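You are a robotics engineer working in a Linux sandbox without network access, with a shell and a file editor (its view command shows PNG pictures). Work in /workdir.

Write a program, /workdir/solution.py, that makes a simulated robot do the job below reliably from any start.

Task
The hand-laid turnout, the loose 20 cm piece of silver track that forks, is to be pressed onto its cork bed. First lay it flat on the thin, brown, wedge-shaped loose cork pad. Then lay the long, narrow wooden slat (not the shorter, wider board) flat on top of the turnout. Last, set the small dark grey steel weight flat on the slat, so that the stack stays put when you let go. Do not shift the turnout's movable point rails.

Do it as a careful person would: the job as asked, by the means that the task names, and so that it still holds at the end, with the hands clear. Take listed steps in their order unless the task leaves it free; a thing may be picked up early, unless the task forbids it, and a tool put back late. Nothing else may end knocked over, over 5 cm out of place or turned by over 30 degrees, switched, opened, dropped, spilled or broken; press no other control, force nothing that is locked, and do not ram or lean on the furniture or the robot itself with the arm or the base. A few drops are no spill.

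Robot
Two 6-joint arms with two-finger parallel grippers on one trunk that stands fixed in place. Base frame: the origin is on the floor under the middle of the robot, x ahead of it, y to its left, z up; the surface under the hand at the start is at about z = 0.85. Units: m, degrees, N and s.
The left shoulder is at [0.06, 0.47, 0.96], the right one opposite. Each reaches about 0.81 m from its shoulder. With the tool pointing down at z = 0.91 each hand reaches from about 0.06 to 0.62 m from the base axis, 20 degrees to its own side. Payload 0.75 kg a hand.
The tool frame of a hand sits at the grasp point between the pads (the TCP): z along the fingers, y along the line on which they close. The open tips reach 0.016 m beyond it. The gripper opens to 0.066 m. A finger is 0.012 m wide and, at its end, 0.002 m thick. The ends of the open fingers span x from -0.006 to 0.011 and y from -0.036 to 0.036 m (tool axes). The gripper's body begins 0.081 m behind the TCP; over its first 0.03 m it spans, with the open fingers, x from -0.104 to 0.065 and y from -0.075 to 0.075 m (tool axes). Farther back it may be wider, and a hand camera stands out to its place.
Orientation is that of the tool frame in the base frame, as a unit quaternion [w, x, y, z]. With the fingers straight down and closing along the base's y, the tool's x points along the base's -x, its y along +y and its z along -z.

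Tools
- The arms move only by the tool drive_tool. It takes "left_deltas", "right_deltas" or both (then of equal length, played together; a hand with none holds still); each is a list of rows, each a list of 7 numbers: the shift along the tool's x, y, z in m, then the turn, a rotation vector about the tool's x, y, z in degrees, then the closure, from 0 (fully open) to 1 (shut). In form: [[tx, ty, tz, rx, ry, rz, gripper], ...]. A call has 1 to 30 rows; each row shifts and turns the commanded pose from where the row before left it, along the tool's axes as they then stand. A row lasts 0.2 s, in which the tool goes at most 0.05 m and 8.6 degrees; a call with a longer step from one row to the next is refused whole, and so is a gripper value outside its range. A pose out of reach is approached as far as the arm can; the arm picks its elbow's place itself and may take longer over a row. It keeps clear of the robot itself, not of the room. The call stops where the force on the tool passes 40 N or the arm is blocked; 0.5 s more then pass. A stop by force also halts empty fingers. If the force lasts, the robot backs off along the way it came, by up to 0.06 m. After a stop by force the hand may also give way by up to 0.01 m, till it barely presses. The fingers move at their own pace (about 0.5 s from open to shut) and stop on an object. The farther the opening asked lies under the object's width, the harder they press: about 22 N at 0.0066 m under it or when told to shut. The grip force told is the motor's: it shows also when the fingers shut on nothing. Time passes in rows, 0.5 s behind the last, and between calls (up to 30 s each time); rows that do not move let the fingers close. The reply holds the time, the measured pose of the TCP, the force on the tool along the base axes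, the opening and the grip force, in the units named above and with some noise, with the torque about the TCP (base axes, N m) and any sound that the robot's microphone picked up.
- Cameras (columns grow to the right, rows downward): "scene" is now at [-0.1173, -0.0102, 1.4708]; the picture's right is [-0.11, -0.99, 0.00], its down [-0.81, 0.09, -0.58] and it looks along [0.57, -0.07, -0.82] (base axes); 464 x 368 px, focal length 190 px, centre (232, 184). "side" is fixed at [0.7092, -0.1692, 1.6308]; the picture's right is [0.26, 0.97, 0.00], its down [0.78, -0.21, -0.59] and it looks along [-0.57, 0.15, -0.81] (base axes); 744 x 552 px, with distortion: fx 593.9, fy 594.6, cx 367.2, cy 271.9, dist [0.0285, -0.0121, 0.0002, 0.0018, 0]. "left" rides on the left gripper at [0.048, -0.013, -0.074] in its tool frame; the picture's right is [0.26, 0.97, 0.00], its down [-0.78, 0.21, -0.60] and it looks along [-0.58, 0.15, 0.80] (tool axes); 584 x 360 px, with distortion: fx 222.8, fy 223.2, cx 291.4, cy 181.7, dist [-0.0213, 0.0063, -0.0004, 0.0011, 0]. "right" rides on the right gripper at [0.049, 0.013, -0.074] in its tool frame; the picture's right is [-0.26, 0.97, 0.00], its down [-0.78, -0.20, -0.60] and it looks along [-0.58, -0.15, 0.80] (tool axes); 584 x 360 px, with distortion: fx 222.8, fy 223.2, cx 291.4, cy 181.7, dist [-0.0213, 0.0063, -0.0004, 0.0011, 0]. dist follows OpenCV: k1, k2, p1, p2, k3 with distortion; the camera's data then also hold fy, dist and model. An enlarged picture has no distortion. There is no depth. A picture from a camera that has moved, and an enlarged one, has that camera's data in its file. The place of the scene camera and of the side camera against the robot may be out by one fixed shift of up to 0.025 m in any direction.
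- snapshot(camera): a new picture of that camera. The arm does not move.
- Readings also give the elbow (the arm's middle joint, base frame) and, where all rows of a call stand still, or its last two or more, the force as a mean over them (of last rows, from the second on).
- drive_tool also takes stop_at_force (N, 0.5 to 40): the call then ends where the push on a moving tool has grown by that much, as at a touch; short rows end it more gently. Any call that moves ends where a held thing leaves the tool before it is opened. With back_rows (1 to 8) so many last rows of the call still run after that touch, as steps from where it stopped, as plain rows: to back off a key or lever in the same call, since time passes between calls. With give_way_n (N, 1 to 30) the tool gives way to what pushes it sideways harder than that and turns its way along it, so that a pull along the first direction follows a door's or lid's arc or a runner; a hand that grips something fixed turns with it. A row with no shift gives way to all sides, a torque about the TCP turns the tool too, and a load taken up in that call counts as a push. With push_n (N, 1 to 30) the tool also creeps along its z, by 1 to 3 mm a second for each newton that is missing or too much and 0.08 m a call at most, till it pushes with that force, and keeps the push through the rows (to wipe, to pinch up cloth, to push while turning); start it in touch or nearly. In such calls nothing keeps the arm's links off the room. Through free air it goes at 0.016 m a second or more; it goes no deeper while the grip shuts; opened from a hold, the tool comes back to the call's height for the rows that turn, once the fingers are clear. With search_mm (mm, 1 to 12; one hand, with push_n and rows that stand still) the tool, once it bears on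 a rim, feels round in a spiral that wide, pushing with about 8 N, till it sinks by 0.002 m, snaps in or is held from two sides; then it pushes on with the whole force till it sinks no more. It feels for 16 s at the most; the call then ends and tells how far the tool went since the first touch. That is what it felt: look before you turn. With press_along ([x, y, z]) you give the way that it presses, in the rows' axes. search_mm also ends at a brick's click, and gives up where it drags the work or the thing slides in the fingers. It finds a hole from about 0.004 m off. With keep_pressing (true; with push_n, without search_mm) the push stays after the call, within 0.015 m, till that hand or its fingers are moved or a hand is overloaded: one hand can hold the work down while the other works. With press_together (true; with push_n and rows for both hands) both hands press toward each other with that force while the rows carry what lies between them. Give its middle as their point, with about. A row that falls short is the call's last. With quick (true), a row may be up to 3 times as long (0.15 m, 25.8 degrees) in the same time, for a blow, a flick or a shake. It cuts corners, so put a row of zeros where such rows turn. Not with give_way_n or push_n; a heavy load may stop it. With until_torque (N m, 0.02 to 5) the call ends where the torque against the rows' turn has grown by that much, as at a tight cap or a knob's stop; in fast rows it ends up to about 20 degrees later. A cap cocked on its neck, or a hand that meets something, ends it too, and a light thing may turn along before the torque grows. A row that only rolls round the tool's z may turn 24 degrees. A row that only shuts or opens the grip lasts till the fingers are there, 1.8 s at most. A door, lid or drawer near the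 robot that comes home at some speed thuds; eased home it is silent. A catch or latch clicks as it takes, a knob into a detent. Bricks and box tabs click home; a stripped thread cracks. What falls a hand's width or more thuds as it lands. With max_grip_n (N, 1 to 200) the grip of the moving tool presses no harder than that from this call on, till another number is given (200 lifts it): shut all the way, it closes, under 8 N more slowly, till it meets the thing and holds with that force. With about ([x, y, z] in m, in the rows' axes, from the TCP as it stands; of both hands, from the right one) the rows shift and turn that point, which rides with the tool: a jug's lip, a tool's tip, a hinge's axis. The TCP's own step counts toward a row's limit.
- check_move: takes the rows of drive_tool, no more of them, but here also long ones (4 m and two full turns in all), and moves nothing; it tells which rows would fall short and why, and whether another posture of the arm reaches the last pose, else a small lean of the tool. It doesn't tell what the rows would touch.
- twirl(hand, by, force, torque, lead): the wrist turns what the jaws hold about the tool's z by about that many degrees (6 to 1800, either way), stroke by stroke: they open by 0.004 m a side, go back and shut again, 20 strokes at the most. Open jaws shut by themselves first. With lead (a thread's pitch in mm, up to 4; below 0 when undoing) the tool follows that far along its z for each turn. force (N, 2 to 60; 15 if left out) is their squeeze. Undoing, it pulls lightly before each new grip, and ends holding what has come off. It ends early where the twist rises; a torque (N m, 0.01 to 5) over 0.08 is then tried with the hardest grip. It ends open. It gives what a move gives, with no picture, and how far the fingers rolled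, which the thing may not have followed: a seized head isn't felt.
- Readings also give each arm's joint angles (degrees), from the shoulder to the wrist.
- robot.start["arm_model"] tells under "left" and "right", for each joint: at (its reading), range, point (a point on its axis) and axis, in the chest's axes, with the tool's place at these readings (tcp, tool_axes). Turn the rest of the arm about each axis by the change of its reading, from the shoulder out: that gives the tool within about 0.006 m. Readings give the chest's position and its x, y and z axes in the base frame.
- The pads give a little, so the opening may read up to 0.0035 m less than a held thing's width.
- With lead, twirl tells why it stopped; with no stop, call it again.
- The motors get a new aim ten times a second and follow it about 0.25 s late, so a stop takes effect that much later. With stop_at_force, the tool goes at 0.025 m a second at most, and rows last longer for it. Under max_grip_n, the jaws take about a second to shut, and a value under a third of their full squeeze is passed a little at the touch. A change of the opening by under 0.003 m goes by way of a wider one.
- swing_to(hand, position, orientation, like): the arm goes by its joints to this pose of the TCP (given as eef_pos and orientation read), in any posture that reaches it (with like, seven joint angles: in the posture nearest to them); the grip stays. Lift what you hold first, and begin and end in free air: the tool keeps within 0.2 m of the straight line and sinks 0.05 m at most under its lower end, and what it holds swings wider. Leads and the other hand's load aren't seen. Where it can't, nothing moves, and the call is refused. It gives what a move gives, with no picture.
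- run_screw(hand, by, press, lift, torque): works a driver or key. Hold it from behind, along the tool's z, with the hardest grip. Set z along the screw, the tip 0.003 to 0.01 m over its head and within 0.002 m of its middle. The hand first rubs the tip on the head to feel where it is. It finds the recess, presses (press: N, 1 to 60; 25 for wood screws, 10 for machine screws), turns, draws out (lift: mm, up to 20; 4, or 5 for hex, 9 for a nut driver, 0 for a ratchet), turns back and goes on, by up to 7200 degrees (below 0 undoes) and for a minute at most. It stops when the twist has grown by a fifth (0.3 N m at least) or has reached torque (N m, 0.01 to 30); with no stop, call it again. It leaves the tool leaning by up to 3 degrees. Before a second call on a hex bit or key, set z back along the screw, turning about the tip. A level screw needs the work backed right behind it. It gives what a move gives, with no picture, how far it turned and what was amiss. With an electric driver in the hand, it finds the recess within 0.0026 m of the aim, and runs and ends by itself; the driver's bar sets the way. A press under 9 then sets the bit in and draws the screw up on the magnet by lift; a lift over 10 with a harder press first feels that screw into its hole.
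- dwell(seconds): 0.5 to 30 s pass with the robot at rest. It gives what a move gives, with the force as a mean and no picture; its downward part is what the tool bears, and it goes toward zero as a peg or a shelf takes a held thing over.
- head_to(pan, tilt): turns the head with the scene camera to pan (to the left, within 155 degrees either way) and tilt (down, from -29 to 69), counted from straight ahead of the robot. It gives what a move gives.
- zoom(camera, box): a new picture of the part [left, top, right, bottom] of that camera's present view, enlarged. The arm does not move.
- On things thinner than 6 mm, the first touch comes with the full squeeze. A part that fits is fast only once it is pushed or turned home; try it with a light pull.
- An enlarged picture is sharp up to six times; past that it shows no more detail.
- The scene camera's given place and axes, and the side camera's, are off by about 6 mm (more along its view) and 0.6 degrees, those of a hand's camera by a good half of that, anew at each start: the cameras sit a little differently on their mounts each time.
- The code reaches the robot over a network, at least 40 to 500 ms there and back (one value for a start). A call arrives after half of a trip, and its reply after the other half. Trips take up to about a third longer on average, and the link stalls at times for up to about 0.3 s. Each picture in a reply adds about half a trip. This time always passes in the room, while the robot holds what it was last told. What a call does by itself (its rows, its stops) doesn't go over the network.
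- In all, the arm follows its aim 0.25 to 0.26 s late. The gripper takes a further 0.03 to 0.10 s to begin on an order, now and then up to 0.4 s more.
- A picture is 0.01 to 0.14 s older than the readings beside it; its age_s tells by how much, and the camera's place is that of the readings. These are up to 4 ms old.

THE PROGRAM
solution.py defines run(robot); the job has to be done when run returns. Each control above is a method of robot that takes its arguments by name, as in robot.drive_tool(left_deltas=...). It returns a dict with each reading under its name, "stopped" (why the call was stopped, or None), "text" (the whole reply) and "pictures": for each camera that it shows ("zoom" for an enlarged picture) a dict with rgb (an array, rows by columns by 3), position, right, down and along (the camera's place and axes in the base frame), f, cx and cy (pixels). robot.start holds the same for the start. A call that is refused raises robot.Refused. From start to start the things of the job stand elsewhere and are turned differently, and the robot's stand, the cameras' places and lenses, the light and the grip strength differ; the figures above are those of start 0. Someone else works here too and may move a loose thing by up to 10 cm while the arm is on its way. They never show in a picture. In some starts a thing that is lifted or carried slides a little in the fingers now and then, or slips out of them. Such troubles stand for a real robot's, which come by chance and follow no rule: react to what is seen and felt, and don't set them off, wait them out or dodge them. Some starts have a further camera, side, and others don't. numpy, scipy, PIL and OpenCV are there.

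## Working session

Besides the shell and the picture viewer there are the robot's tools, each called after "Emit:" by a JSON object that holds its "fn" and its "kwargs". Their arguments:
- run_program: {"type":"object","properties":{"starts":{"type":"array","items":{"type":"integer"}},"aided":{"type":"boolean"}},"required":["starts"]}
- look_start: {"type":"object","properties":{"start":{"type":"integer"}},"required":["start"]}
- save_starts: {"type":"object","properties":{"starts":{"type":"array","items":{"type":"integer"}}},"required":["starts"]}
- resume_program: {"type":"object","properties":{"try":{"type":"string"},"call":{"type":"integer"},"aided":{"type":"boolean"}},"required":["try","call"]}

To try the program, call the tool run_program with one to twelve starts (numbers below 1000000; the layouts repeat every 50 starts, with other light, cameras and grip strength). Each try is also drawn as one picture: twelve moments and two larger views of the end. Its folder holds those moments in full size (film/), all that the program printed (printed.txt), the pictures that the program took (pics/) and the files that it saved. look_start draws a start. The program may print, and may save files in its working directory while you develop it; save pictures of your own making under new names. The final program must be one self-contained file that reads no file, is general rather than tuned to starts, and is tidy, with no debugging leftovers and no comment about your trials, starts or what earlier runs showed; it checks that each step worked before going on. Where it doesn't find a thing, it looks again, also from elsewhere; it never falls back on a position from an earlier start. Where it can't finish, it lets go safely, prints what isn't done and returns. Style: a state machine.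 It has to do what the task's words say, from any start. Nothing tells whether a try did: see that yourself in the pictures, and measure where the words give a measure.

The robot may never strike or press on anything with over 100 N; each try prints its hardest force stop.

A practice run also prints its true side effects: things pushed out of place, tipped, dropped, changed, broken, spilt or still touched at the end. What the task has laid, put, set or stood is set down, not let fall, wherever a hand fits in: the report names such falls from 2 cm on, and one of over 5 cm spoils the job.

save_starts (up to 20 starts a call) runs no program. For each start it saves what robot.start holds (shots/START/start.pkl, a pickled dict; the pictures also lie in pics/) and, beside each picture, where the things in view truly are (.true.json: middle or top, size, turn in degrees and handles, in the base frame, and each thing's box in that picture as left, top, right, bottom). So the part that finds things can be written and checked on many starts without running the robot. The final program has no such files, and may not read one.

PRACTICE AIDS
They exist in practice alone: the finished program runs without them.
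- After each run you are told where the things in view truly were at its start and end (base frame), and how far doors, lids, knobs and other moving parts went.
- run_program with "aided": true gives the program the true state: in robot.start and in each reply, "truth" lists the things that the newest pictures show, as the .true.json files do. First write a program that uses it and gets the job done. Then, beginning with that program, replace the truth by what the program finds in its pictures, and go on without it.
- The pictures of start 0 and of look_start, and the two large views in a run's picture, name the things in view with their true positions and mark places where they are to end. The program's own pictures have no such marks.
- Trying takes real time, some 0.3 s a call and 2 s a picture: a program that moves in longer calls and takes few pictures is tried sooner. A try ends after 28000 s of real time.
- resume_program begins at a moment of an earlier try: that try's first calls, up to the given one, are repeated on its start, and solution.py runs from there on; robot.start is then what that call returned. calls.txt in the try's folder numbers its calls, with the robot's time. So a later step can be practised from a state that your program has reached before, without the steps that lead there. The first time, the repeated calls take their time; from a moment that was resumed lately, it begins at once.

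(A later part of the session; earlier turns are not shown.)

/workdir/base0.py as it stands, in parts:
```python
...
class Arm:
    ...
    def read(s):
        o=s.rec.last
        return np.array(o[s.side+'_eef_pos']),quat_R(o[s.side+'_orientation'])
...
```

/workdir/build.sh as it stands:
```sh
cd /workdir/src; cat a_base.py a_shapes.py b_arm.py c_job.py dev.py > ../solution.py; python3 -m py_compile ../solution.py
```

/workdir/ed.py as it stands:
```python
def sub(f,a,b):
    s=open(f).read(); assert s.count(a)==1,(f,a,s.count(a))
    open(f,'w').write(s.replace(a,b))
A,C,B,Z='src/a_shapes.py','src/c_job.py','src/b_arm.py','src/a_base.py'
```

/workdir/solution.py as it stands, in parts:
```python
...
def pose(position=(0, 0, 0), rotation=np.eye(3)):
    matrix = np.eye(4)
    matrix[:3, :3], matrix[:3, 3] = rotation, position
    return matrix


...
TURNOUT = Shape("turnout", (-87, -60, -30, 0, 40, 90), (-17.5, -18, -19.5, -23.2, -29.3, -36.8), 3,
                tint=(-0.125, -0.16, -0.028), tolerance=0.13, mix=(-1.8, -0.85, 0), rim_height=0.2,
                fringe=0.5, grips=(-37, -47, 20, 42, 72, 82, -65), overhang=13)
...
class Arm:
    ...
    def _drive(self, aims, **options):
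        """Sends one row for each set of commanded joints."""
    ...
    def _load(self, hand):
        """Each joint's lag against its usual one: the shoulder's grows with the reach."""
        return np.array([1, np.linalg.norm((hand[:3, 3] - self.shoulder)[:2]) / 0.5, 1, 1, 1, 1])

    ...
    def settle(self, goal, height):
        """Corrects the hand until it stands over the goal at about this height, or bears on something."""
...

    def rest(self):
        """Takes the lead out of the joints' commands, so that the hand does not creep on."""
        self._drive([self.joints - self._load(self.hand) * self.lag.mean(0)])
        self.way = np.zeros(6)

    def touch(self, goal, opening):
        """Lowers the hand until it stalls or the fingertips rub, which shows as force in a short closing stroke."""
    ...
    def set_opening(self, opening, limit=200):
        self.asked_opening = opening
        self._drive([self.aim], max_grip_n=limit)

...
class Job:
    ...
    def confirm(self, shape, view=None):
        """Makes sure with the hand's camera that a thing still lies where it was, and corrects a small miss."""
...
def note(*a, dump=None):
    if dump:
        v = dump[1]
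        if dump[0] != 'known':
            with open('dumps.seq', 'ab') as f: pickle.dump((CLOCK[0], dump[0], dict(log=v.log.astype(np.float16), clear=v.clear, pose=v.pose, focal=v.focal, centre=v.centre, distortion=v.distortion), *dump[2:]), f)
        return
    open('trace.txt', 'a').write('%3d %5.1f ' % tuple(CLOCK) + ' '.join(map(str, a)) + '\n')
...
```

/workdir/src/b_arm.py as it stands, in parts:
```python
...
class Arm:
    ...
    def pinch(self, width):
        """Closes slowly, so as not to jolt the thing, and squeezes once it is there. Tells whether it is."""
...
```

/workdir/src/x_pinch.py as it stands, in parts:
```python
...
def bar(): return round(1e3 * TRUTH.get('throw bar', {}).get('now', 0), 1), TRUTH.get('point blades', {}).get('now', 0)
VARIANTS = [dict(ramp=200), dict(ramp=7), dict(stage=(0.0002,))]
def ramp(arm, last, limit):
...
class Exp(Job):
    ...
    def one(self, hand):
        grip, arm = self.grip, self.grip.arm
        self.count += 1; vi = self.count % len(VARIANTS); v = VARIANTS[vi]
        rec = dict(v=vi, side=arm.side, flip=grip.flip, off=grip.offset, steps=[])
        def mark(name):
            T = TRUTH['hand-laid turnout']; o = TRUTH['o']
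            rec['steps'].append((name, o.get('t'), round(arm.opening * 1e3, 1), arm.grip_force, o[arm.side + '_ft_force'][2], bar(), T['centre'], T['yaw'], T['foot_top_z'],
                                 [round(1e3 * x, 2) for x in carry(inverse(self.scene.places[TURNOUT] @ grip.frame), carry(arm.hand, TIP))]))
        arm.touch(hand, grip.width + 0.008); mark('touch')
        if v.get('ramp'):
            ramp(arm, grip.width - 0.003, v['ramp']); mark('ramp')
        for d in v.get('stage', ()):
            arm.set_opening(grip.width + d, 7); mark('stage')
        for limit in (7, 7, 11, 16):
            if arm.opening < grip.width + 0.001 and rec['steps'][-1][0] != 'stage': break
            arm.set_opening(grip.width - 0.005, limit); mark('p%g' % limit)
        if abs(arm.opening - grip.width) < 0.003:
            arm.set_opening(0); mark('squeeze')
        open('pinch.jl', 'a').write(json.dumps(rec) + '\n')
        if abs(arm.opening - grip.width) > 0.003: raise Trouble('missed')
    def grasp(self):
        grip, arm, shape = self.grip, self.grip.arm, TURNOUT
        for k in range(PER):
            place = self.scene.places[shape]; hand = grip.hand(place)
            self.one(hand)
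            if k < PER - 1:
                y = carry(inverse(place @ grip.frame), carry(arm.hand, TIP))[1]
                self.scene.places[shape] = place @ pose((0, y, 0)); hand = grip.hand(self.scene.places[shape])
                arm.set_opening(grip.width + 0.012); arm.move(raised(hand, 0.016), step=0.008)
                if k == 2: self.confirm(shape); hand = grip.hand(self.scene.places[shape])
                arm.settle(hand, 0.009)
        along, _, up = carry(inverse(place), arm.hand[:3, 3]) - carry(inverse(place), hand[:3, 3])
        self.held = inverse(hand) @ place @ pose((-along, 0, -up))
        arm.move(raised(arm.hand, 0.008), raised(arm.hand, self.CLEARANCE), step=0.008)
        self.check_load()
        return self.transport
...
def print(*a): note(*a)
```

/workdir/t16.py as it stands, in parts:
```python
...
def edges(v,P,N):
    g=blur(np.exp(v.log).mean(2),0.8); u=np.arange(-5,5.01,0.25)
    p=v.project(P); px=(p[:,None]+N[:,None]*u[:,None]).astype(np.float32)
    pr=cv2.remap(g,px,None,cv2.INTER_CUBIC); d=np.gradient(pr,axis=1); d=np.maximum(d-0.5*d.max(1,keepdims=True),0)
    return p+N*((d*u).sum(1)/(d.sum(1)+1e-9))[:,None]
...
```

```bash
cd /workdir; python3 t76.py 035 0.05
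```

```text
0 118 missed 0 changes [0.1, 0.3, -0.4, 1.9, -0.1, -0.1, -0.1, -0.1, -0.1, -0.1, -0.1, 0.9, 0.2, -0.7, -0.1, -0.2, 2.0, 0.2, 0.1, -0.1, -0.3, -0.1, -0.1, 0.1, -0.1, 0.1, -0.2, -0.1, -0.1] dz 0.04 0.24 max 2.18 [('ramp', 118)] dur 8.9
1 119 missed 0 changes [0.1, -0.1, -0.1, 0.1, 0.5, 0.1, 0.1, -0.1, 0.2, -0.3, 0.2, -0.1, 0.4] dz -0.01 0.13 max 0.29 [('ramp', 118), ('p7', 1)] dur 10.1
2 119 missed 1 changes [-0.1, 0.1, 0.2, 0.1, 0.1, 0.1, 0.1, -0.1, -0.1] dz -0.02 0.15 max 0.34 [('p7', 114), ('p11', 4), ('stage', 1)] dur 4.8
3:20 v 0 l 180 pre 0.0 | f1.2 fz6 b0.0 y0.6 z-0.0 | ramp 7.6s 18.9/19 b0.1 y-0.5 z-0.1
3:30 v 1 l 180 pre 0.0 | f0.0 fz9 b0.1 y-0.8 z0.4 | ramp 8.0s 18.8/8 b0.2 y1.8 z0.4
3:32 v 0 l 180 pre 0.0 | f0.1 fz10 b0.2 y-0.4 z0.3 | ramp 7.6s 18.6/17 b0.5 y3.5 z0.1
3:46 v 2 l 180 pre 0.0 | f0.1 fz7 b0.5 y-1.2 z0.7 | p7 1.4s 18.8/9 b0.4 y1.1 z0.6
3:47 v 0 l 180 pre 0.0 | f1.0 fz5 b0.4 y0.7 z0.6 | ramp 7.4s 18.8/16 b0.0 y-0.0 z0.6
3:50 v 0 l 180 pre 0.0 | f1.7 fz9 b0.0 y0.0 z0.1 | ramp 8.0s 18.7/19 b1.9 y-0.4 z0.1
3:53 v 0 l 180 pre 0.0 | f1.1 fz11 b1.9 y-0.2 z0.6 | ramp 7.8s 18.7/19 b1.8 y-0.8 z0.6
3:58 v 2 l 180 pre 0.0 | f3.6 fz12 b1.8 y0.6 z0.8 | p7 1.5s 18.9/6 b1.9 y0.8 z0.7
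3:59 v 0 l 180 pre 0.0 | f1.3 fz8 b1.9 y1.1 z0.6 | ramp 8.4s 18.5/16 b1.8 y-2.0 z0.7
3:66 v 1 l 180 pre 0.0 | f2.9 fz12 b1.8 y-0.3 z0.1 | ramp 7.6s 18.9/8 b1.7 y1.0 z0.1
3:71 v 0 l 180 pre 0.0 | f1.0 fz15 b1.7 y-0.1 z0.5 | ramp 9.0s 18.8/16 b1.6 y1.5 z0.6
3:75 v 1 l 180 pre 0.0 | f1.8 fz12 b1.6 y1.9 z0.5 | ramp 8.7s 19.1/5 b1.5 y0.8 z0.7
3:77 v 0 l 180 pre 0.0 | f2.2 fz12 b1.5 y-0.1 z0.6 | ramp 7.4s 18.4/20 b1.4 y-0.9 z0.8
3:81 v 1 l 180 pre 0.0 | f1.0 fz4 b1.4 y1.9 z0.4 | ramp 8.0s 18.9/8 b1.5 y-0.2 z0.5
3:87 v 1 l 180 pre 0.0 | f1.6 fz9 b1.5 y0.1 z0.6 | ramp 7.7s 18.8/8 b2.0 y0.2 z0.6
3:89 v 0 l 180 pre 0.0 | f1.3 fz11 b2.0 y-1.3 z0.7 | ramp 7.8s 18.5/16 b1.9 y-0.3 z0.7
31:0 v 1 l 0 pre 0.0 | f2.1 fz11 b0.0 y0.9 z-0.1 | ramp 7.5s 19.0/8 b0.1 y2.3 z0.2
31:5 v 0 l 0 pre 0.0 | f3.1 fz14 b0.1 y-0.2 z3.0 | ramp 8.3s 18.3/16 b0.0 y-0.5 z2.9
31:6 v 1 l 0 pre 0.0 | f1.5 fz7 b0.0 y-0.1 z-0.4 | ramp 7.7s 19.1/7 b0.1 y-0.1 z-0.4
31:11 v 0 l 0 pre 0.0 | f1.4 fz8 b0.1 y-0.2 z-0.6 | ramp 7.6s 18.7/16 b-0.0 y1.5 z-0.4
31:53 v 0 l 0 pre 0.0 | f3.6 fz11 b0.0 y-0.9 z-0.1 | ramp 12.5s 18.5/13 b0.9 y-1.6 z-0.1
31:59 v 0 l 0 pre 0.0 | f3.1 fz7 b0.9 y1.0 z-0.2 | ramp 8.3s 18.2/12 b1.1 y1.4 z-0.1
31:65 v 0 l 0 pre 0.0 | f3.9 fz11 b1.1 y-0.1 z-0.0 | ramp 13.3s 18.8/16 b0.4 y1.3 z-0.1
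31:71 v 0 l 0 pre 0.0 | f5.5 fz11 b0.4 y-0.1 z0.0 | ramp 7.8s 18.6/16 b0.3 y1.3 z0.1
31:77 v 0 l 0 pre 0.0 | f1.2 fz10 b0.3 y0.9 z0.1 | ramp 7.7s 18.3/16 b0.1 y0.8 z0.3
31:78 v 1 l 0 pre 0.0 | f1.2 fz6 b0.1 y0.2 z-0.1 | ramp 7.3s 18.9/9 b0.0 y0.2 z-0.1
31:86 v 0 l 0 pre 0.0 | f1.1 fz13 b0.0 y-0.1 z-0.0 | ramp 8.3s 18.5/16 b2.0 y2.6 z-0.0
33:30 v 1 r 0 pre 0.0 | f2.2 fz11 b0.0 y0.6 z-0.8 | ramp 7.2s 19.3/5 b0.2 y1.3 z-0.5
33:32 v 0 r 0 pre 0.0 | f1.3 fz6 b0.2 y-0.3 z-0.6 | ramp 7.8s 18.5/13 b0.4 y-1.2 z-0.6
33:34 v 2 r 0 pre 0.0 | f1.2 fz7 b0.4 y0.1 z-0.1 | p7 1.7s 18.7/8 b0.6 y0.9 z0.1
33:35 v 0 r 0 pre 0.0 | f2.4 fz11 b0.6 y0.1 z-0.2 | ramp 7.8s 18.4/12 b0.7 y-0.4 z-0.1
33:36 v 1 r 0 pre 0.0 | f3.0 fz8 b0.7 y0.2 z0.2 | ramp 7.6s 19.2/9 b0.4 y0.2 z0.1
33:41 v 0 r 0 pre 0.0 | f0.2 fz15 b0.4 y0.0 z-0.0 | ramp 7.4s 18.7/13 b0.3 y1.6 z-0.1
33:47 v 0 r 0 pre 0.0 | f3.2 fz10 b0.3 y-0.1 z0.1 | ramp 8.4s 18.3/13 b0.0 y0.5 z0.1
33:49 v 2 r 0 pre 0.0 | f0.0 fz5 b0.0 y0.1 z0.1 | p7 1.4s 19.0/7 b0.1 y1.5 z0.1
33:55 v 2 r 0 pre 0.0 | f2.1 fz11 b0.1 y1.2 z0.3 | p7 1.2s 18.8/6 b0.2 y2.5 z0.2
33:59 v 0 r 0 pre 0.0 | f1.1 fz12 b0.2 y-0.1 z0.1 | ramp 8.8s 18.6/13 b0.1 y-1.1 z0.3
33:62 v 0 r 0 pre 0.0 | f0.0 fz13 b0.1 y-0.5 z-0.3 | ramp 7.9s 18.8/13 b0.0 y2.7 z-0.3
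33:71 v 0 r 0 pre 0.0 | f1.3 fz5 b0.0 y0.8 z0.9 | ramp 6.8s 18.5/12 b0.1 y0.9 z0.8
33:88 v 2 l 0 pre 0.0 | f1.3 fz6 b0.1 y-0.1 z-0.1 | p7 1.2s 19.0/8 b0.2 y0.9 z-0.1
34:10 v 2 l 0 pre 0.0 | f0.1 fz8 b0.0 y-0.3 z0.0 | p7 1.2s 18.8/7 b0.1 y4.5 z-0.2
34:17 v 0 l 0 pre 0.0 | f0.1 fz14 b0.1 y-0.1 z-0.1 | ramp 6.8s 18.7/10 b0.0 y3.1 z-0.3
34:18 v 1 l 0 pre 0.0 | f1.7 fz10 b0.0 y0.2 z-0.3 | ramp 7.2s 18.9/5 b0.2 y-0.3 z-0.3
34:25 v 2 l 0 pre 0.0 | f0.0 fz13 b0.2 y0.1 z-0.1 | p7 4.4s 18.8/8 b0.1 y1.8 z-0.1
34:28 v 2 l 0 pre 0.0 | f0.0 fz12 b0.1 y0.1 z-0.3 | stage 1.7s 21.4/0 b0.0 y3.1 z-0.2 | p7 1.0s 19.2/6 b0.0 y4.2 z-0.5
34:35 v 0 l 0 pre 0.0 | f2.5 fz9 b0.0 y-0.6 z-0.1 | ramp 8.4s 18.6/10 b0.1 y-2.4 z0.1
34:39 v 1 l 0 pre 0.0 | f0.0 fz15 b0.1 y-1.4 z0.1 | ramp 12.6s 18.9/6 b0.0 y0.8 z-0.1
34:51 v 1 l 0 pre 0.0 | f2.3 fz4 b0.0 y2.3 z-0.2 | ramp 7.5s 18.8/7 b0.4 y0.2 z-0.3
34:56 v 0 l 0 pre 0.0 | f1.3 fz10 b0.4 y-0.4 z-0.5 | ramp 7.6s 18.8/10 b0.2 y0.2 z-0.5
34:59 v 0 l 0 pre 0.0 | f2.3 fz11 b0.2 y0.8 z0.1 | ramp 7.8s 18.7/8 b0.1 y-0.1 z-0.0
34:74 v 0 l 0 pre 0.0 | f0.1 fz12 b0.1 y0.7 z-0.3 | ramp 7.0s 19.0/10 b0.0 y2.3 z-0.5
```

```bash
cd /workdir; cat > t77.py <<'EOF'
import sys,glob,json,numpy as np
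R=[]
for run,vs in eval(sys.argv[1]):
  for d in sorted(glob.glob('runs/'+run+'*')):
    for l in open(d+'/pinch.jl'):
        r=json.loads(l); s=r['steps']
        if r['v'] in vs and s[-1][0]=='squeeze':
            h=np.exp(1j*np.radians(s[0][7]+86.85))
            R.append((s[-1][5][0]-s[0][5][0],s[0][3],s[-1][9][1]-s[0][9][1],((complex(*s[-1][6][:2])-complex(*s[0][6][:2]))/h).imag*1e3,s[0][5][0],s[-2][0] in('p11','p16'),s[0][4],s[-1][9][1]))
R=np.array(R,float); ch=np.round(R[:,0],1)
def by(name,x,edges):
    print(name,'; '.join('%g..%g: %d %s'%(a,b,((x>=a)&(x<b)).sum(),[float(c) for c in ch[(x>=a)&(x<b)] if c]) for a,b in zip(edges,edges[1:])))
by('rub',R[:,1],[0,0.9,1.5,2.5,3.5,10]); by('walk',R[:,2],[-9,-1.5,-0.5,0.5,1.5,9]); by('Tshift',R[:,3],[-9,-1.2,-0.3,0.3,1.2,9]); by('bar',R[:,4],[-1,0.05,3]); by('fast',R[:,5],[0,1,2]); by('fz',R[:,6],[-9,7,11,30]); by('yend',R[:,7],[-9,-1,0,1,2,9])
EOF
python3 t77.py "[('033',(0,3)),('035',(2,))]"; sed -n 39,62p runs/029_start34/calls.txt | awk '{printf "%s:%s:%s ", $1,$2,substr($4,1,2)}'
```

```text
rub 0..0.9: 46 [-0.1, 0.1, 0.1, -0.1, -0.1]; 0.9..1.5: 60 [0.2, 0.1, 0.2, 0.1]; 1.5..2.5: 65 [0.3, 0.1, 0.1, 0.1]; 2.5..3.5: 40 [0.1, 0.1, 0.1]; 3.5..10: 30 [-0.2, 0.1]
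walk -9..-1.5: 12 []; -1.5..-0.5: 36 [0.1]; -0.5..0.5: 100 [0.3, 0.1, 0.1, 0.1, -0.2, 0.1, 0.1, 0.2]; 0.5..1.5: 50 [0.1, 0.2, 0.1, 0.1, 0.1]; 1.5..9: 43 [-0.1, 0.1, -0.1, -0.1]
Tshift -9..-1.2: 19 []; -1.2..-0.3: 32 [0.1, 0.2]; -0.3..0.3: 57 [0.1, 0.1, -0.2]; 0.3..1.2: 61 [0.3, 0.1, 0.1, -0.1, 0.1, 0.1]; 1.2..9: 72 [0.2, 0.1, 0.1, 0.1, 0.1, -0.1, -0.1]
bar -1..0.05: 101 [0.1, 0.1, 0.1, 0.1, 0.1]; 0.05..3: 140 [0.1, 0.2, 0.3, 0.1, 0.1, -0.2, -0.1, 0.1, 0.2, 0.1, 0.1, -0.1, -0.1]
fast 0..1: 223 [0.1, 0.2, 0.3, 0.1, 0.1, 0.1, 0.1, 0.1, -0.1, 0.1, 0.2, 0.1, 0.1, 0.1, 0.1, -0.1, -0.1]; 1..2: 18 [-0.2]
fz -9..7: 46 [0.2, 0.1, 0.1]; 7..11: 116 [0.2, 0.3, 0.1, 0.1, 0.1, 0.1, -0.1, 0.1, 0.1]; 11..30: 79 [0.1, 0.1, -0.2, 0.1, -0.1, -0.1]
yend -9..-1: 20 []; -1..0: 60 [0.1, -0.2, 0.2]; 0..1: 82 [0.1, 0.3, 0.1, 0.1, 0.1, 0.1, 0.1, 0.1]; 1..2: 46 [0.2, -0.1, 0.1, -0.1]; 2..9: 33 [0.1, 0.1, -0.1]
39:61.4:zo 40:61.5:zo 41:67.7:dr 42:67.8:sn 43:70.3:dr 44:70.4:sn 45:71.8:dr 46:73.0:dr 47:74.1:dr 48:75.1:dr 49:76.4:dr 50:77.4:dr 51:78.7:dr 52:80.7:dr 53:82.0:dr 54:83.8:dr 55:84.8:dr 56:86.5:dr 57:86.6:sn 58:91.2:dr 59:92.4:dr 60:92.5:sn 61:94.1:dr 62:95.3:dr 
```

```bash
cd /workdir; python3 - <<'EOF'
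s=open('src/x_pinch.py').read()
s=s.replace("VARIANTS = [dict(ramp=200), dict(ramp=7), dict(stage=(0.0002,))]","VARIANTS = [dict(side=-0.0015), dict(side=-0.0025)]")
s=s.replace("arm.touch(hand, grip.width + 0.008); mark('touch')","hand = pose(self.scene.places[TURNOUT][:3, 1] * v['side']) @ hand; arm.settle(hand, 0.009)\n        arm.touch(hand, grip.width + 0.008); mark('touch')")
s=s.replace("place @ pose((0, y, 0))","place @ pose((0, y + 0.0003, 0))").replace("if k == 2: self.confirm(shape)","if k in (1, 3): self.confirm(shape)")
open('src/x_pinch.py','w').write(s)
EOF
sh build.sh; cat src/x_pinch.py >> solution.py; python3 -m py_compile solution.py
```

```text
(no output)
```

Emit:
{"fn": "run_program", "kwargs": {"starts": [31,34,33,3], "aided": true}}

```text
start 31: the program ran to its end; ended at 2364 s after 1792 calls; force stops 0; side effects: none; picture: runs/036_start31/film.png
truly, at the start (base frame, m): hand-laid turnout middle [0.359, 0.04, 0.851], turned -90.0 degrees; cork turnout pad middle [0.46, -0.151, 0.851], turned -39.0 degrees; wooden slat middle [0.364, 0.158, 0.852], turned -176.0 degrees; steel gluing weight middle [0.348, 0.228, 0.86], turned -99.0 degrees; point blades middle [0.326, 0.048, 0.852], turned to 0.0 degrees (shut 0.0, open 1.0); throw bar middle [0.273, 0.051, 0.851], slid to 0.0 (shut 0.0, open 0.002); sanding block middle [0.535, 0.375, 0.865], turned -86.0 degrees; glue spreader middle [0.61, 0.18, 0.852], turned -90.0 degrees; scrap of sandpaper middle [0.62, 0.126, 0.852]; track cleaning block middle [0.615, 0.38, 0.859], turned -82.0 degrees; needle file middle [0.629, 0.011, 0.851], turned -55.0 degrees; basswood tie board middle [0.522, -0.28, 0.851], turned -90.0 degrees; nippers handle middle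 [0.724, 0.22, 0.857], turned to -0.0 degrees (shut 0.0, open 56.0); spool of solder middle [0.598, 0.48, 0.866], turned -90.0 degrees; art brush middle [0.39, -0.435, 0.855], turned -2.0 degrees; yellow foam shim middle [0.721, 0.059, 0.851], turned -90.0 degrees
truly, at the end (base frame, m): hand-laid turnout middle [0.375, 0.003, 0.851], turned -132.0 degrees; cork turnout pad middle [0.46, -0.151, 0.851], turned -39.0 degrees; wooden slat middle [0.364, 0.158, 0.852], turned -176.0 degrees; steel gluing weight middle [0.348, 0.228, 0.86], turned -99.0 degrees; tie stain jar lid middle [0.39, -0.51, 0.895], turned -90.0 degrees; art brush middle [0.39, -0.435, 0.855], turned -2.0 degrees; tie stain jar middle [0.39, -0.51, 0.874], turned -90.0 degrees; teaspoon middle [0.29, -0.55, 0.857], turned -85.0 degrees; sanding block middle [0.535, 0.375, 0.865], turned -86.0 degrees; paper cup middle [0.39, -0.64, 0.906], turned -90.0 degrees; tumbler middle [0.49, -0.55, 0.896], turned -90.0 degrees; basswood tie board middle [0.522, -0.28, 0.851], turned -90.0 degrees; throw bar middle [0.319, 0.069, 0.851], slid to 0.0006 (shut 0.0, open 0.002); pencil middle [0.515, 0.6, 0.854], turned -87.0 degrees; sponge middle [0.59, -0.48, 0.866]; track cleaning block middle [0.615, 0.38, 0.859], turned -82.0 degrees
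truly, parts that move: point blades turns from 0 (shut) to 1 (open) degrees: 0 at the start, 0 to 0.4 on the way, 0.4 at the end; throw bar slides from 0 (shut) to 2 (open) mm: 0 at the start, 0 to 0.6 on the way, 0.6 at the end; nippers handle turns from 0 (shut) to 56 (open) degrees: -0 at the start, -0 to -0 on the way, -0 at the end

start 34: the program ran to its end; ended at 2462 s after 1992 calls; force stops 0; side effects: none; picture: runs/036_start34/film.png
truly, at the start (base frame, m): hand-laid turnout middle [0.359, -0.01, 0.851], turned -90.0 degrees; cork turnout pad middle [0.437, -0.171, 0.851], turned -148.0 degrees; wooden slat middle [0.408, 0.171, 0.852], turned 87.0 degrees; steel gluing weight middle [0.342, 0.202, 0.86], turned 166.0 degrees; point blades middle [0.326, -0.002, 0.852], turned to 0.0 degrees (shut 0.0, open 1.0); sanding block middle [0.535, 0.325, 0.865], turned -86.0 degrees; tie stub middle [0.585, 0.124, 0.851], turned -40.0 degrees; glue spreader middle [0.61, 0.13, 0.852], turned -90.0 degrees; basswood tie board middle [0.522, -0.33, 0.851], turned -90.0 degrees; scrap of sandpaper middle [0.62, 0.076, 0.852]; track cleaning block middle [0.615, 0.33, 0.859], turned -82.0 degrees; dried glue flake middle [0.626, -0.066, 0.85], turned -90.0 degrees; needle file middle [0.629, -0.038, 0.851], turned -55.0 degrees; spool of solder middle [0.598, 0.43, 0.866], turned -90.0 degrees; art brush middle [0.39, -0.485, 0.855], turned -2.0 degrees; nippers handle middle [0.724, 0.17, 0.857], turned to -0.0 degrees (shut 0.0, open 56.0)
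truly, at the end (base frame, m): hand-laid turnout middle [0.451, -0.04, 0.851], turned -27.0 degrees; cork turnout pad middle [0.437, -0.171, 0.851], turned -148.0 degrees; wooden slat middle [0.408, 0.171, 0.852], turned 87.0 degrees; steel gluing weight middle [0.342, 0.202, 0.86], turned 166.0 degrees; tie stain jar lid middle [0.39, -0.56, 0.895], turned -90.0 degrees; art brush middle [0.39, -0.485, 0.855], turned -2.0 degrees; tie stain jar middle [0.39, -0.56, 0.874], turned -90.0 degrees; teaspoon middle [0.29, -0.6, 0.857], turned -85.0 degrees; basswood tie board middle [0.522, -0.33, 0.851], turned -90.0 degrees; sanding block middle [0.535, 0.325, 0.865], turned -86.0 degrees; throw bar middle [0.401, -0.111, 0.851], slid to 0.0003 (shut 0.0, open 0.002); tumbler middle [0.49, -0.6, 0.896], turned -90.0 degrees; paper cup middle [0.39, -0.69, 0.906], turned -90.0 degrees; pencil middle [0.515, 0.55, 0.854], turned -87.0 degrees; offcut of ties middle [0.565, 0.51, 0.851], turned -75.0 degrees; spool of solder middle [0.598, 0.43, 0.866], turned -90.0 degrees
truly, parts that move: point blades turns from 0 (shut) to 1 (open) degrees: 0 at the start, 0 to 0.4 on the way, 0.2 at the end; nippers handle turns from 0 (shut) to 56 (open) degrees: -0 at the start, -0 to -0 on the way, -0 at the end; throw bar slides from 0 (shut) to 2 (open) mm: 0 at the start, 0 to 0.6 on the way, 0.3 at the end

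start 33: the program ran to its end; ended at 2396 s after 1566 calls; force stops 0; side effects: none; picture: runs/036_start33/film.png
truly, at the start (base frame, m): hand-laid turnout middle [0.359, -0.01, 0.851], turned -90.0 degrees; cork turnout pad middle [0.405, -0.22, 0.851], turned -25.0 degrees; wooden slat middle [0.498, 0.169, 0.852], turned -73.0 degrees; steel gluing weight middle [0.255, 0.061, 0.86], turned -75.0 degrees; point blades middle [0.326, -0.002, 0.852], turned to 0.0 degrees (shut 0.0, open 1.0); throw bar middle [0.273, 0.002, 0.851], slid to 0.0 (shut 0.0, open 0.002); basswood tie board middle [0.522, -0.33, 0.851], turned -90.0 degrees; needle file middle [0.629, -0.038, 0.851], turned -55.0 degrees; scrap of sandpaper middle [0.62, 0.076, 0.852]; sanding block middle [0.535, 0.325, 0.865], turned -86.0 degrees; glue spreader middle [0.61, 0.13, 0.852], turned -90.0 degrees; art brush middle [0.39, -0.485, 0.855], turned -2.0 degrees; white styrene chip middle [0.712, -0.003, 0.851], turned -90.0 degrees; black plastic chip middle [0.727, -0.048, 0.851], turned -90.0 degrees; yellow foam shim middle [0.721, 0.009, 0.851], turned -90.0 degrees; bent tie offcut middle [0.739, -0.028, 0.851], turned -90.0 degrees
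truly, at the end (base frame, m): hand-laid turnout middle [0.379, 0.179, 0.851], turned 2.0 degrees; cork turnout pad middle [0.405, -0.22, 0.851], turned -25.0 degrees; wooden slat middle [0.507, 0.17, 0.852], turned -77.0 degrees; steel gluing weight middle [0.255, 0.061, 0.86], turned -75.0 degrees; tie stain jar lid middle [0.39, -0.56, 0.895], turned -90.0 degrees; art brush middle [0.39, -0.485, 0.855], turned -2.0 degrees; tie stain jar middle [0.39, -0.56, 0.874], turned -90.0 degrees; teaspoon middle [0.29, -0.6, 0.857], turned -85.0 degrees; point blades middle [0.372, 0.145, 0.852], turned to 0.1 degrees (shut 0.0, open 1.0); basswood tie board middle [0.522, -0.33, 0.851], turned -90.0 degrees; sanding block middle [0.535, 0.325, 0.865], turned -86.0 degrees; tumbler middle [0.49, -0.6, 0.896], turned -90.0 degrees; throw bar middle [0.371, 0.093, 0.851], slid to 0.0001 (shut 0.0, open 0.002); paper cup middle [0.39, -0.69, 0.906], turned -90.0 degrees; pencil middle [0.515, 0.55, 0.854], turned -87.0 degrees; spool of solder middle [0.598, 0.43, 0.866], turned -90.0 degrees
truly, parts that move: point blades turns from 0 (shut) to 1 (open) degrees: 0 at the start, 0 to 1.2 on the way, 0.1 at the end; throw bar slides from 0 (shut) to 2 (open) mm: 0 at the start, 0 to 1.8 on the way, 0.1 at the end; nippers handle turns from 0 (shut) to 56 (open) degrees: -0 at the start, -0 to -0 on the way, -0 at the end

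start 3: the program ran to its end; ended at 2400 s after 1701 calls; force stops 0; side effects: none; picture: runs/036_start3/film.png
truly, at the start (base frame, m): hand-laid turnout middle [0.309, 0.04, 0.851], turned -90.0 degrees; cork turnout pad middle [0.302, -0.117, 0.851], turned 75.0 degrees; wooden slat middle [0.477, 0.077, 0.852], turned 104.0 degrees; steel gluing weight middle [0.215, 0.106, 0.86], turned 127.0 degrees; point blades middle [0.276, 0.048, 0.852], turned to 0.0 degrees (shut 0.0, open 1.0); throw bar middle [0.223, 0.052, 0.851], slid to 0.0 (shut 0.0, open 0.002); basswood tie board middle [0.472, -0.28, 0.851], turned -90.0 degrees; dried glue flake middle [0.576, -0.016, 0.85], turned -90.0 degrees; needle file middle [0.579, 0.012, 0.851], turned -55.0 degrees; glue spreader middle [0.56, 0.18, 0.852], turned -90.0 degrees; scrap of sandpaper middle [0.57, 0.126, 0.852]; sanding block middle [0.485, 0.375, 0.865], turned -86.0 degrees; black plastic chip middle [0.677, 0.002, 0.851], turned -90.0 degrees; white styrene chip middle [0.662, 0.047, 0.851], turned -90.0 degrees; yellow foam shim middle [0.671, 0.059, 0.851], turned -90.0 degrees; track cleaning block middle [0.565, 0.38, 0.859], turned -82.0 degrees
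truly, at the end (base frame, m): hand-laid turnout middle [0.36, 0.064, 0.851], turned 33.0 degrees; cork turnout pad middle [0.302, -0.117, 0.851], turned 75.0 degrees; wooden slat middle [0.477, 0.077, 0.852], turned 104.0 degrees; steel gluing weight middle [0.215, 0.106, 0.86], turned 127.0 degrees; tie stain jar lid middle [0.34, -0.51, 0.895], turned -90.0 degrees; art brush middle [0.34, -0.435, 0.855], turned -2.0 degrees; tie stain jar middle [0.34, -0.51, 0.874], turned -90.0 degrees; teaspoon middle [0.24, -0.55, 0.857], turned -85.0 degrees; sanding block middle [0.485, 0.375, 0.865], turned -86.0 degrees; tumbler middle [0.44, -0.55, 0.896], turned -90.0 degrees; basswood tie board middle [0.472, -0.28, 0.851], turned -90.0 degrees; paper cup middle [0.34, -0.64, 0.906], turned -90.0 degrees; sponge middle [0.54, -0.48, 0.866]; track cleaning block middle [0.565, 0.38, 0.859], turned -82.0 degrees; spool of solder middle [0.548, 0.48, 0.866], turned -90.0 degrees; pencil middle [0.465, 0.6, 0.854], turned -87.0 degrees
truly, parts that move: point blades turns from 0 (shut) to 1 (open) degrees: 0 at the start, 0 to 0.2 on the way, 0.2 at the end; throw bar slides from 0 (shut) to 2 (open) mm: 0 at the start, 0 to 0.3 on the way, 0.3 at the end
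```

```bash
cd /workdir; cp final_v12.py solution.py; python3 t76.py 036 0.05; python3 t77.py "[('036',(0,1))]"
```

```text
0 171 missed 0 changes [0.2, 0.1, -0.1, 0.1, 0.5, 0.6, -0.9, -0.1, -0.2, -0.1, 0.1, 0.1, 0.1, -0.1, 0.1] dz 0.02 0.14 max 0.46 [('p7', 159), ('p11', 10), ('p16', 2)] dur 3.8
1 173 missed 2 changes [0.1, 0.1, -0.2, 0.3, 0.1, 0.1, 0.1, 0.1, -0.1, 0.2, 1.4, 0.3, -0.2, 0.8, 0.1, -0.1, 0.6, -0.3] dz 0.05 0.17 max 1.09 [('p7', 156), ('p11', 14), ('touch', 2), ('p16', 1)] dur 4.0
3:39 v 0 l 180 pre 0.0 | f0.1 fz9 b0.0 y-0.9 z0.8 | p7 1.8s 19.5/5 b0.2 y0.2 z0.7
3:51 v 0 l 180 pre 0.0 | f0.0 fz12 b0.2 y-2.5 z0.4 | p7 1.8s 19.1/9 b0.3 y-0.0 z0.4
31:10 v 1 l 0 pre 0.0 | f2.7 fz6 b0.0 y-3.1 z0.1 | p7 1.7s 19.0/6 b0.1 y-3.1 z0.1
31:12 v 1 l 0 pre 0.0 | f1.9 fz14 b0.1 y-2.7 z-0.2 | p11 1.4s 18.8/10 b0.2 y-1.6 z0.0
31:22 v 1 l 0 pre 0.0 | f3.0 fz9 b0.2 y-1.2 z0.0 | p7 3.5s 18.6/8 b0.0 y-1.1 z0.0
31:48 v 1 l 0 pre 0.0 | f2.3 fz13 b0.0 y-3.2 z-0.2 | p7 5.7s 23.4/5 b0.3 y-3.9 z-0.3 | p11 0.9s 18.8/8 b0.3 y-2.8 z-0.1
31:68 v 1 l 0 pre 0.0 | f1.0 fz11 b0.3 y-3.4 z-0.3 | p7 1.7s 19.2/4 b0.4 y-2.9 z-0.3
31:71 v 0 l 0 pre 0.0 | f1.3 fz5 b0.4 y-2.2 z0.8 | p7 1.7s 18.6/9 b0.3 y-1.7 z0.8
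31:72 v 1 l 0 pre 0.0 | f0.7 fz3 b0.3 y-3.0 z0.0 | p7 1.5s 19.1/5 b0.4 y-1.9 z-0.0
31:76 v 1 l 0 pre 0.0 | f4.4 fz12 b0.4 y-2.8 z-0.3 | p7 1.4s 18.8/6 b0.5 y-3.0 z-0.2
31:84 v 1 l 0 pre 0.0 | f2.1 fz9 b0.5 y-3.0 z-0.4 | p7 1.6s 18.9/5 b0.6 y-3.5 z-0.3
33:9 v 0 r 0 pre 0.0 | f1.8 fz9 b0.0 y-1.5 z-0.1 | p11 1.1s 18.4/9 b0.1 y-0.1 z-0.1
33:10 v 1 r 0 pre 0.0 | f2.3 fz10 b0.1 y-2.6 z0.2 | p7 1.8s 18.8/10 b0.0 y-2.3 z0.2
33:23 v 0 l 180 pre 0.0 | f3.3 fz12 b0.0 y-1.0 z-0.5 | p7 4.6s 19.3/5 b0.5 y-0.7 z-0.5
33:24 v 1 l 180 pre 0.0 | f1.4 fz8 b0.5 y-2.5 z-0.6 | p7 1.8s 18.9/8 b0.7 y-2.6 z-0.5
33:25 v 0 l 180 pre 0.0 | f2.2 fz9 b0.7 y-1.4 z0.3 | p7 2.0s 18.8/8 b1.3 y-2.9 z0.2
33:27 v 0 l 180 pre 0.0 | f2.2 fz6 b1.3 y-1.6 z-0.0 | p7 2.2s 19.2/5 b1.4 y-1.3 z-0.1 | squeeze 1.5s 18.0/30 b0.4 y-1.4 z-0.1
33:28 v 1 l 180 pre 0.0 | f1.0 fz10 b0.4 y-2.4 z-0.1 | p7 1.9s 19.1/9 b1.8 y-2.2 z-0.1
33:29 v 0 l 180 pre -1.7 | f4.4 fz8 b0.1 y-1.3 z-0.6 | p7 1.9s 18.7/8 b0.0 y-1.5 z-0.6
33:30 v 1 l 180 pre 0.0 | f1.5 fz7 b0.0 y-2.7 z-0.5 | p7 1.6s 19.4/5 b0.5 y-2.6 z-0.5 | squeeze 1.8s 18.0/30 b0.3 y-2.6 z-0.5
33:32 v 1 l 180 pre 0.1 | f1.5 fz6 b0.4 y-0.9 z-0.0 | p7 3.8s 18.9/7 b0.4 y-1.0 z-0.0 | squeeze 1.2s 18.5/28 b0.2 y-0.7 z-0.1
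33:33 v 0 l 180 pre 0.0 | f3.5 fz13 b0.2 y-0.5 z-0.1 | p11 1.5s 19.1/9 b0.0 y-0.2 z-0.2
33:34 v 1 l 180 pre 0.0 | f1.9 fz8 b0.0 y-3.0 z-0.2 | p7 1.6s 18.8/8 b0.8 y-3.5 z-0.0
33:41 v 0 l 180 pre 0.0 | f0.1 fz12 b0.8 y-1.9 z-0.9 | p7 1.6s 19.4/5 b0.7 y1.6 z-0.8
33:44 v 1 l 180 pre 0.0 | f0.4 fz10 b0.7 y-1.3 z-0.2 | p7 1.9s 19.1/7 b0.8 y1.0 z-0.4
33:45 v 0 l 180 pre 0.0 | f0.0 fz14 b0.8 y-1.2 z-0.3 | p7 1.8s 19.2/5 b0.9 y0.6 z-0.2
33:51 v 0 l 180 pre 0.0 | f1.0 fz13 b0.9 y-0.4 z-0.1 | p7 5.6s 19.0/8 b1.0 y0.8 z-0.5
33:54 v 1 l 180 pre -0.9 | f0.2 fz7 b0.1 y-1.6 z0.7 | p7 1.6s 18.4/5 b0.1 y0.3 z0.5 | squeeze 1.4s 11.5/33 b0.0 y-0.3 z1.0
33:71 v 0 l 180 pre 0.0 | f1.9 fz13 b0.0 y-2.2 z-0.5 | p7 1.9s 19.2/6 b0.1 y-0.1 z-0.5
34:24 v 1 r 0 pre 0.0 | f4.7 fz12 b0.0 y-2.0 z-0.7 | p11 1.3s 18.9/9 b0.6 y-3.4 z-0.4
34:37 v 0 r 0 pre 0.0 | f1.1 fz4 b0.6 y-0.8 z-1.2 | p7 1.6s 18.9/5 b0.5 y-0.6 z-1.2
34:50 v 1 r 0 pre 0.0 | f3.0 fz9 b0.5 y-1.2 z-0.1 | p7 2.2s 19.1/4 b0.2 y-1.8 z-0.2
34:81 v 0 r 0 pre 0.0 | f1.3 fz4 b0.2 y-0.6 z-0.7 | p7 1.4s 18.6/7 b0.3 y-0.4 z-0.6
rub 0..0.9: 77 [0.2, 0.1, 0.1, -0.1, 0.1, 0.1, -0.1]; 0.9..1.5: 96 [0.1, -0.1, 0.2, 1.4, 0.1, -0.1, 0.1]; 1.5..2.5: 78 [0.1, 0.3, 0.1, 0.1, -0.1, 0.6, -0.9, 0.3, -0.2, 0.8, 0.1]; 2.5..3.5: 48 [0.1, -0.2, 0.5, -0.3]; 3.5..10: 43 [0.1, -0.1, -0.2, 0.6]
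walk -9..-1.5: 20 []; -1.5..-0.5: 65 [0.6, -0.1, 0.8, 0.6, -0.3]; -0.5..0.5: 134 [0.2, 0.1, -0.2, 0.1, -0.1, 0.1, 0.1, 0.2, -0.9, 1.4, 0.3, -0.2, -0.2, 0.1]; 0.5..1.5: 66 [0.3, 0.1, 0.1, -0.1, 0.5, -0.1, -0.1]; 1.5..9: 57 [0.1, 0.1, -0.1, 0.1, 0.1, 0.1, 0.1]
Tshift -9..-1.2: 165 [0.2, 0.1, 0.3, 0.1, -0.1, 0.1, 0.1, 0.1, -0.1, 0.2, 0.6, -0.9, -0.1, 0.3, 0.8, -0.1, 0.6]; -1.2..-0.3: 74 [0.1, 0.1, 0.5, 1.4, -0.1, -0.3]; -0.3..0.3: 57 [0.1, -0.2, -0.2, -0.2, 0.1, 0.1]; 0.3..1.2: 28 [0.1]; 1.2..9: 18 [-0.1, 0.1, 0.1]
bar -1..0.05: 143 [0.2, 0.1, 0.3, 0.1, 0.5, 0.3, 0.8, 0.1, 0.6]; 0.05..3: 199 [0.1, 0.1, -0.2, 0.1, -0.1, 0.1, 0.1, 0.1, -0.1, 0.2, 0.6, -0.9, 1.4, -0.1, -0.2, -0.2, -0.1, 0.1, 0.1, 0.1, -0.1, -0.1, -0.3, 0.1]
fast 0..1: 315 [0.2, 0.1, 0.1, -0.2, 0.1, -0.1, 0.1, 0.1, 0.1, -0.1, 0.5, 0.2, 0.6, -0.9, 1.4, -0.1, 0.3, -0.2, 0.8, -0.1, 0.1, 0.1, 0.1, -0.1, 0.1, -0.1, -0.3, 0.1]; 1..2: 27 [0.1, 0.3, 0.1, -0.2, 0.6]
fz -9..7: 66 [0.1, -0.1, 0.1, -0.9, -0.2, -0.1, 0.1]; 7..11: 143 [0.2, -0.2, 0.1, 0.1, -0.1, 0.2, 0.6, 1.4, -0.1, 0.3, 0.8, 0.1, -0.1, -0.3]; 11..30: 133 [0.1, 0.1, 0.3, 0.1, 0.1, 0.5, -0.2, -0.1, 0.1, 0.1, 0.1, 0.6]
yend -9..-1: 224 [0.1, 0.1, -0.2, 0.3, 0.1, -0.1, 0.1, 0.1, 0.1, -0.1, 0.2, 0.6, -0.9, 1.4, -0.1, 0.3, 0.8, 0.6, -0.3]; -1..0: 74 [0.2, 0.1, 0.5, -0.2, -0.1, 0.1, -0.1, 0.1]; 0..1: 35 [0.1, -0.2, 0.1, 0.1]; 1..2: 7 [-0.1, 0.1]; 2..9: 2 []
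```

```bash
cd /workdir; python3 - <<'EOF'
from ed import *
sub(B, '''    def rest(self):
        """Takes the lead out of the joints' commands, so that the hand does not creep on."""
        self._drive([self.joints - self._load(self.hand) * self.lag.mean(0)])
        self.way = np.zeros(6)
''', '''    def rest(self, share=1.0):
        """Takes a share of the lead out of the joints' commands, so that the hand creeps or presses less."""
        neutral = self.joints - self._load(self.hand) * self.lag.mean(0)
        self._drive([self.aim + share * (neutral - self.aim)])
        self.way = np.zeros(6)
''')
sub(B, '''        for limit in (7, 7, 11, 16):
            self.set_opening(width - 0.005, limit)
            note('   pinch', limit, '%.1f %.1f' % (self.opening * 1e3, self.grip_force))
            if self.opening < width + 0.001:
                break
''', '''        for limit in (7, 7, 7, 7, 7, 11, 16):
            self.set_opening(width - 0.005, limit)
            note('   pinch', limit, '%.1f %.1f' % (self.opening * 1e3, self.grip_force))
            if self.opening < width + 0.001:
                break
            if self.grip_force > 3:     # the fingertips stick on the bench
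                self.rest(0.12)
''')
s=open('src/x_pinch.py').read()
s=s.replace("VARIANTS = [dict(side=-0.0015), dict(side=-0.0025)]","VARIANTS = [dict(side=0)]")
s=s.replace("hand = pose(self.scene.places[TURNOUT][:3, 1] * v['side']) @ hand; arm.settle(hand, 0.009)\n        ","")
s=s.replace("place @ pose((0, y + 0.0003, 0))","place @ pose((0, y, 0))")
a=s.index("        for limit in (7, 7, 11, 16):"); b=s.index("        if abs(arm.opening - grip.width) < 0.003:")
s=s[:a]+'''        for k, limit in enumerate((7, 7, 7, 7, 7, 11, 16)):
            arm.set_opening(grip.width - 0.005, limit); mark('p%g' % limit + ('_%d' % k if limit == 7 else ''))
            if arm.opening < grip.width + 0.001: break
            if arm.grip_force > 3: arm.rest(0.12)
'''+s[b:]
open('src/x_pinch.py','w').write(s)
EOF
sh build.sh; cat src/x_pinch.py >> solution.py; python3 -m py_compile solution.py; grep -n "def rest" -A5 solution.py
```

```text
786:    def rest(self, share=1.0):
787-        """Takes a share of the lead out of the joints' commands, so that the hand creeps or presses less."""
788-        neutral = self.joints - self._load(self.hand) * self.lag.mean(0)
789-        self._drive([self.aim + share * (neutral - self.aim)])
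790-        self.way = np.zeros(6)
791-
```

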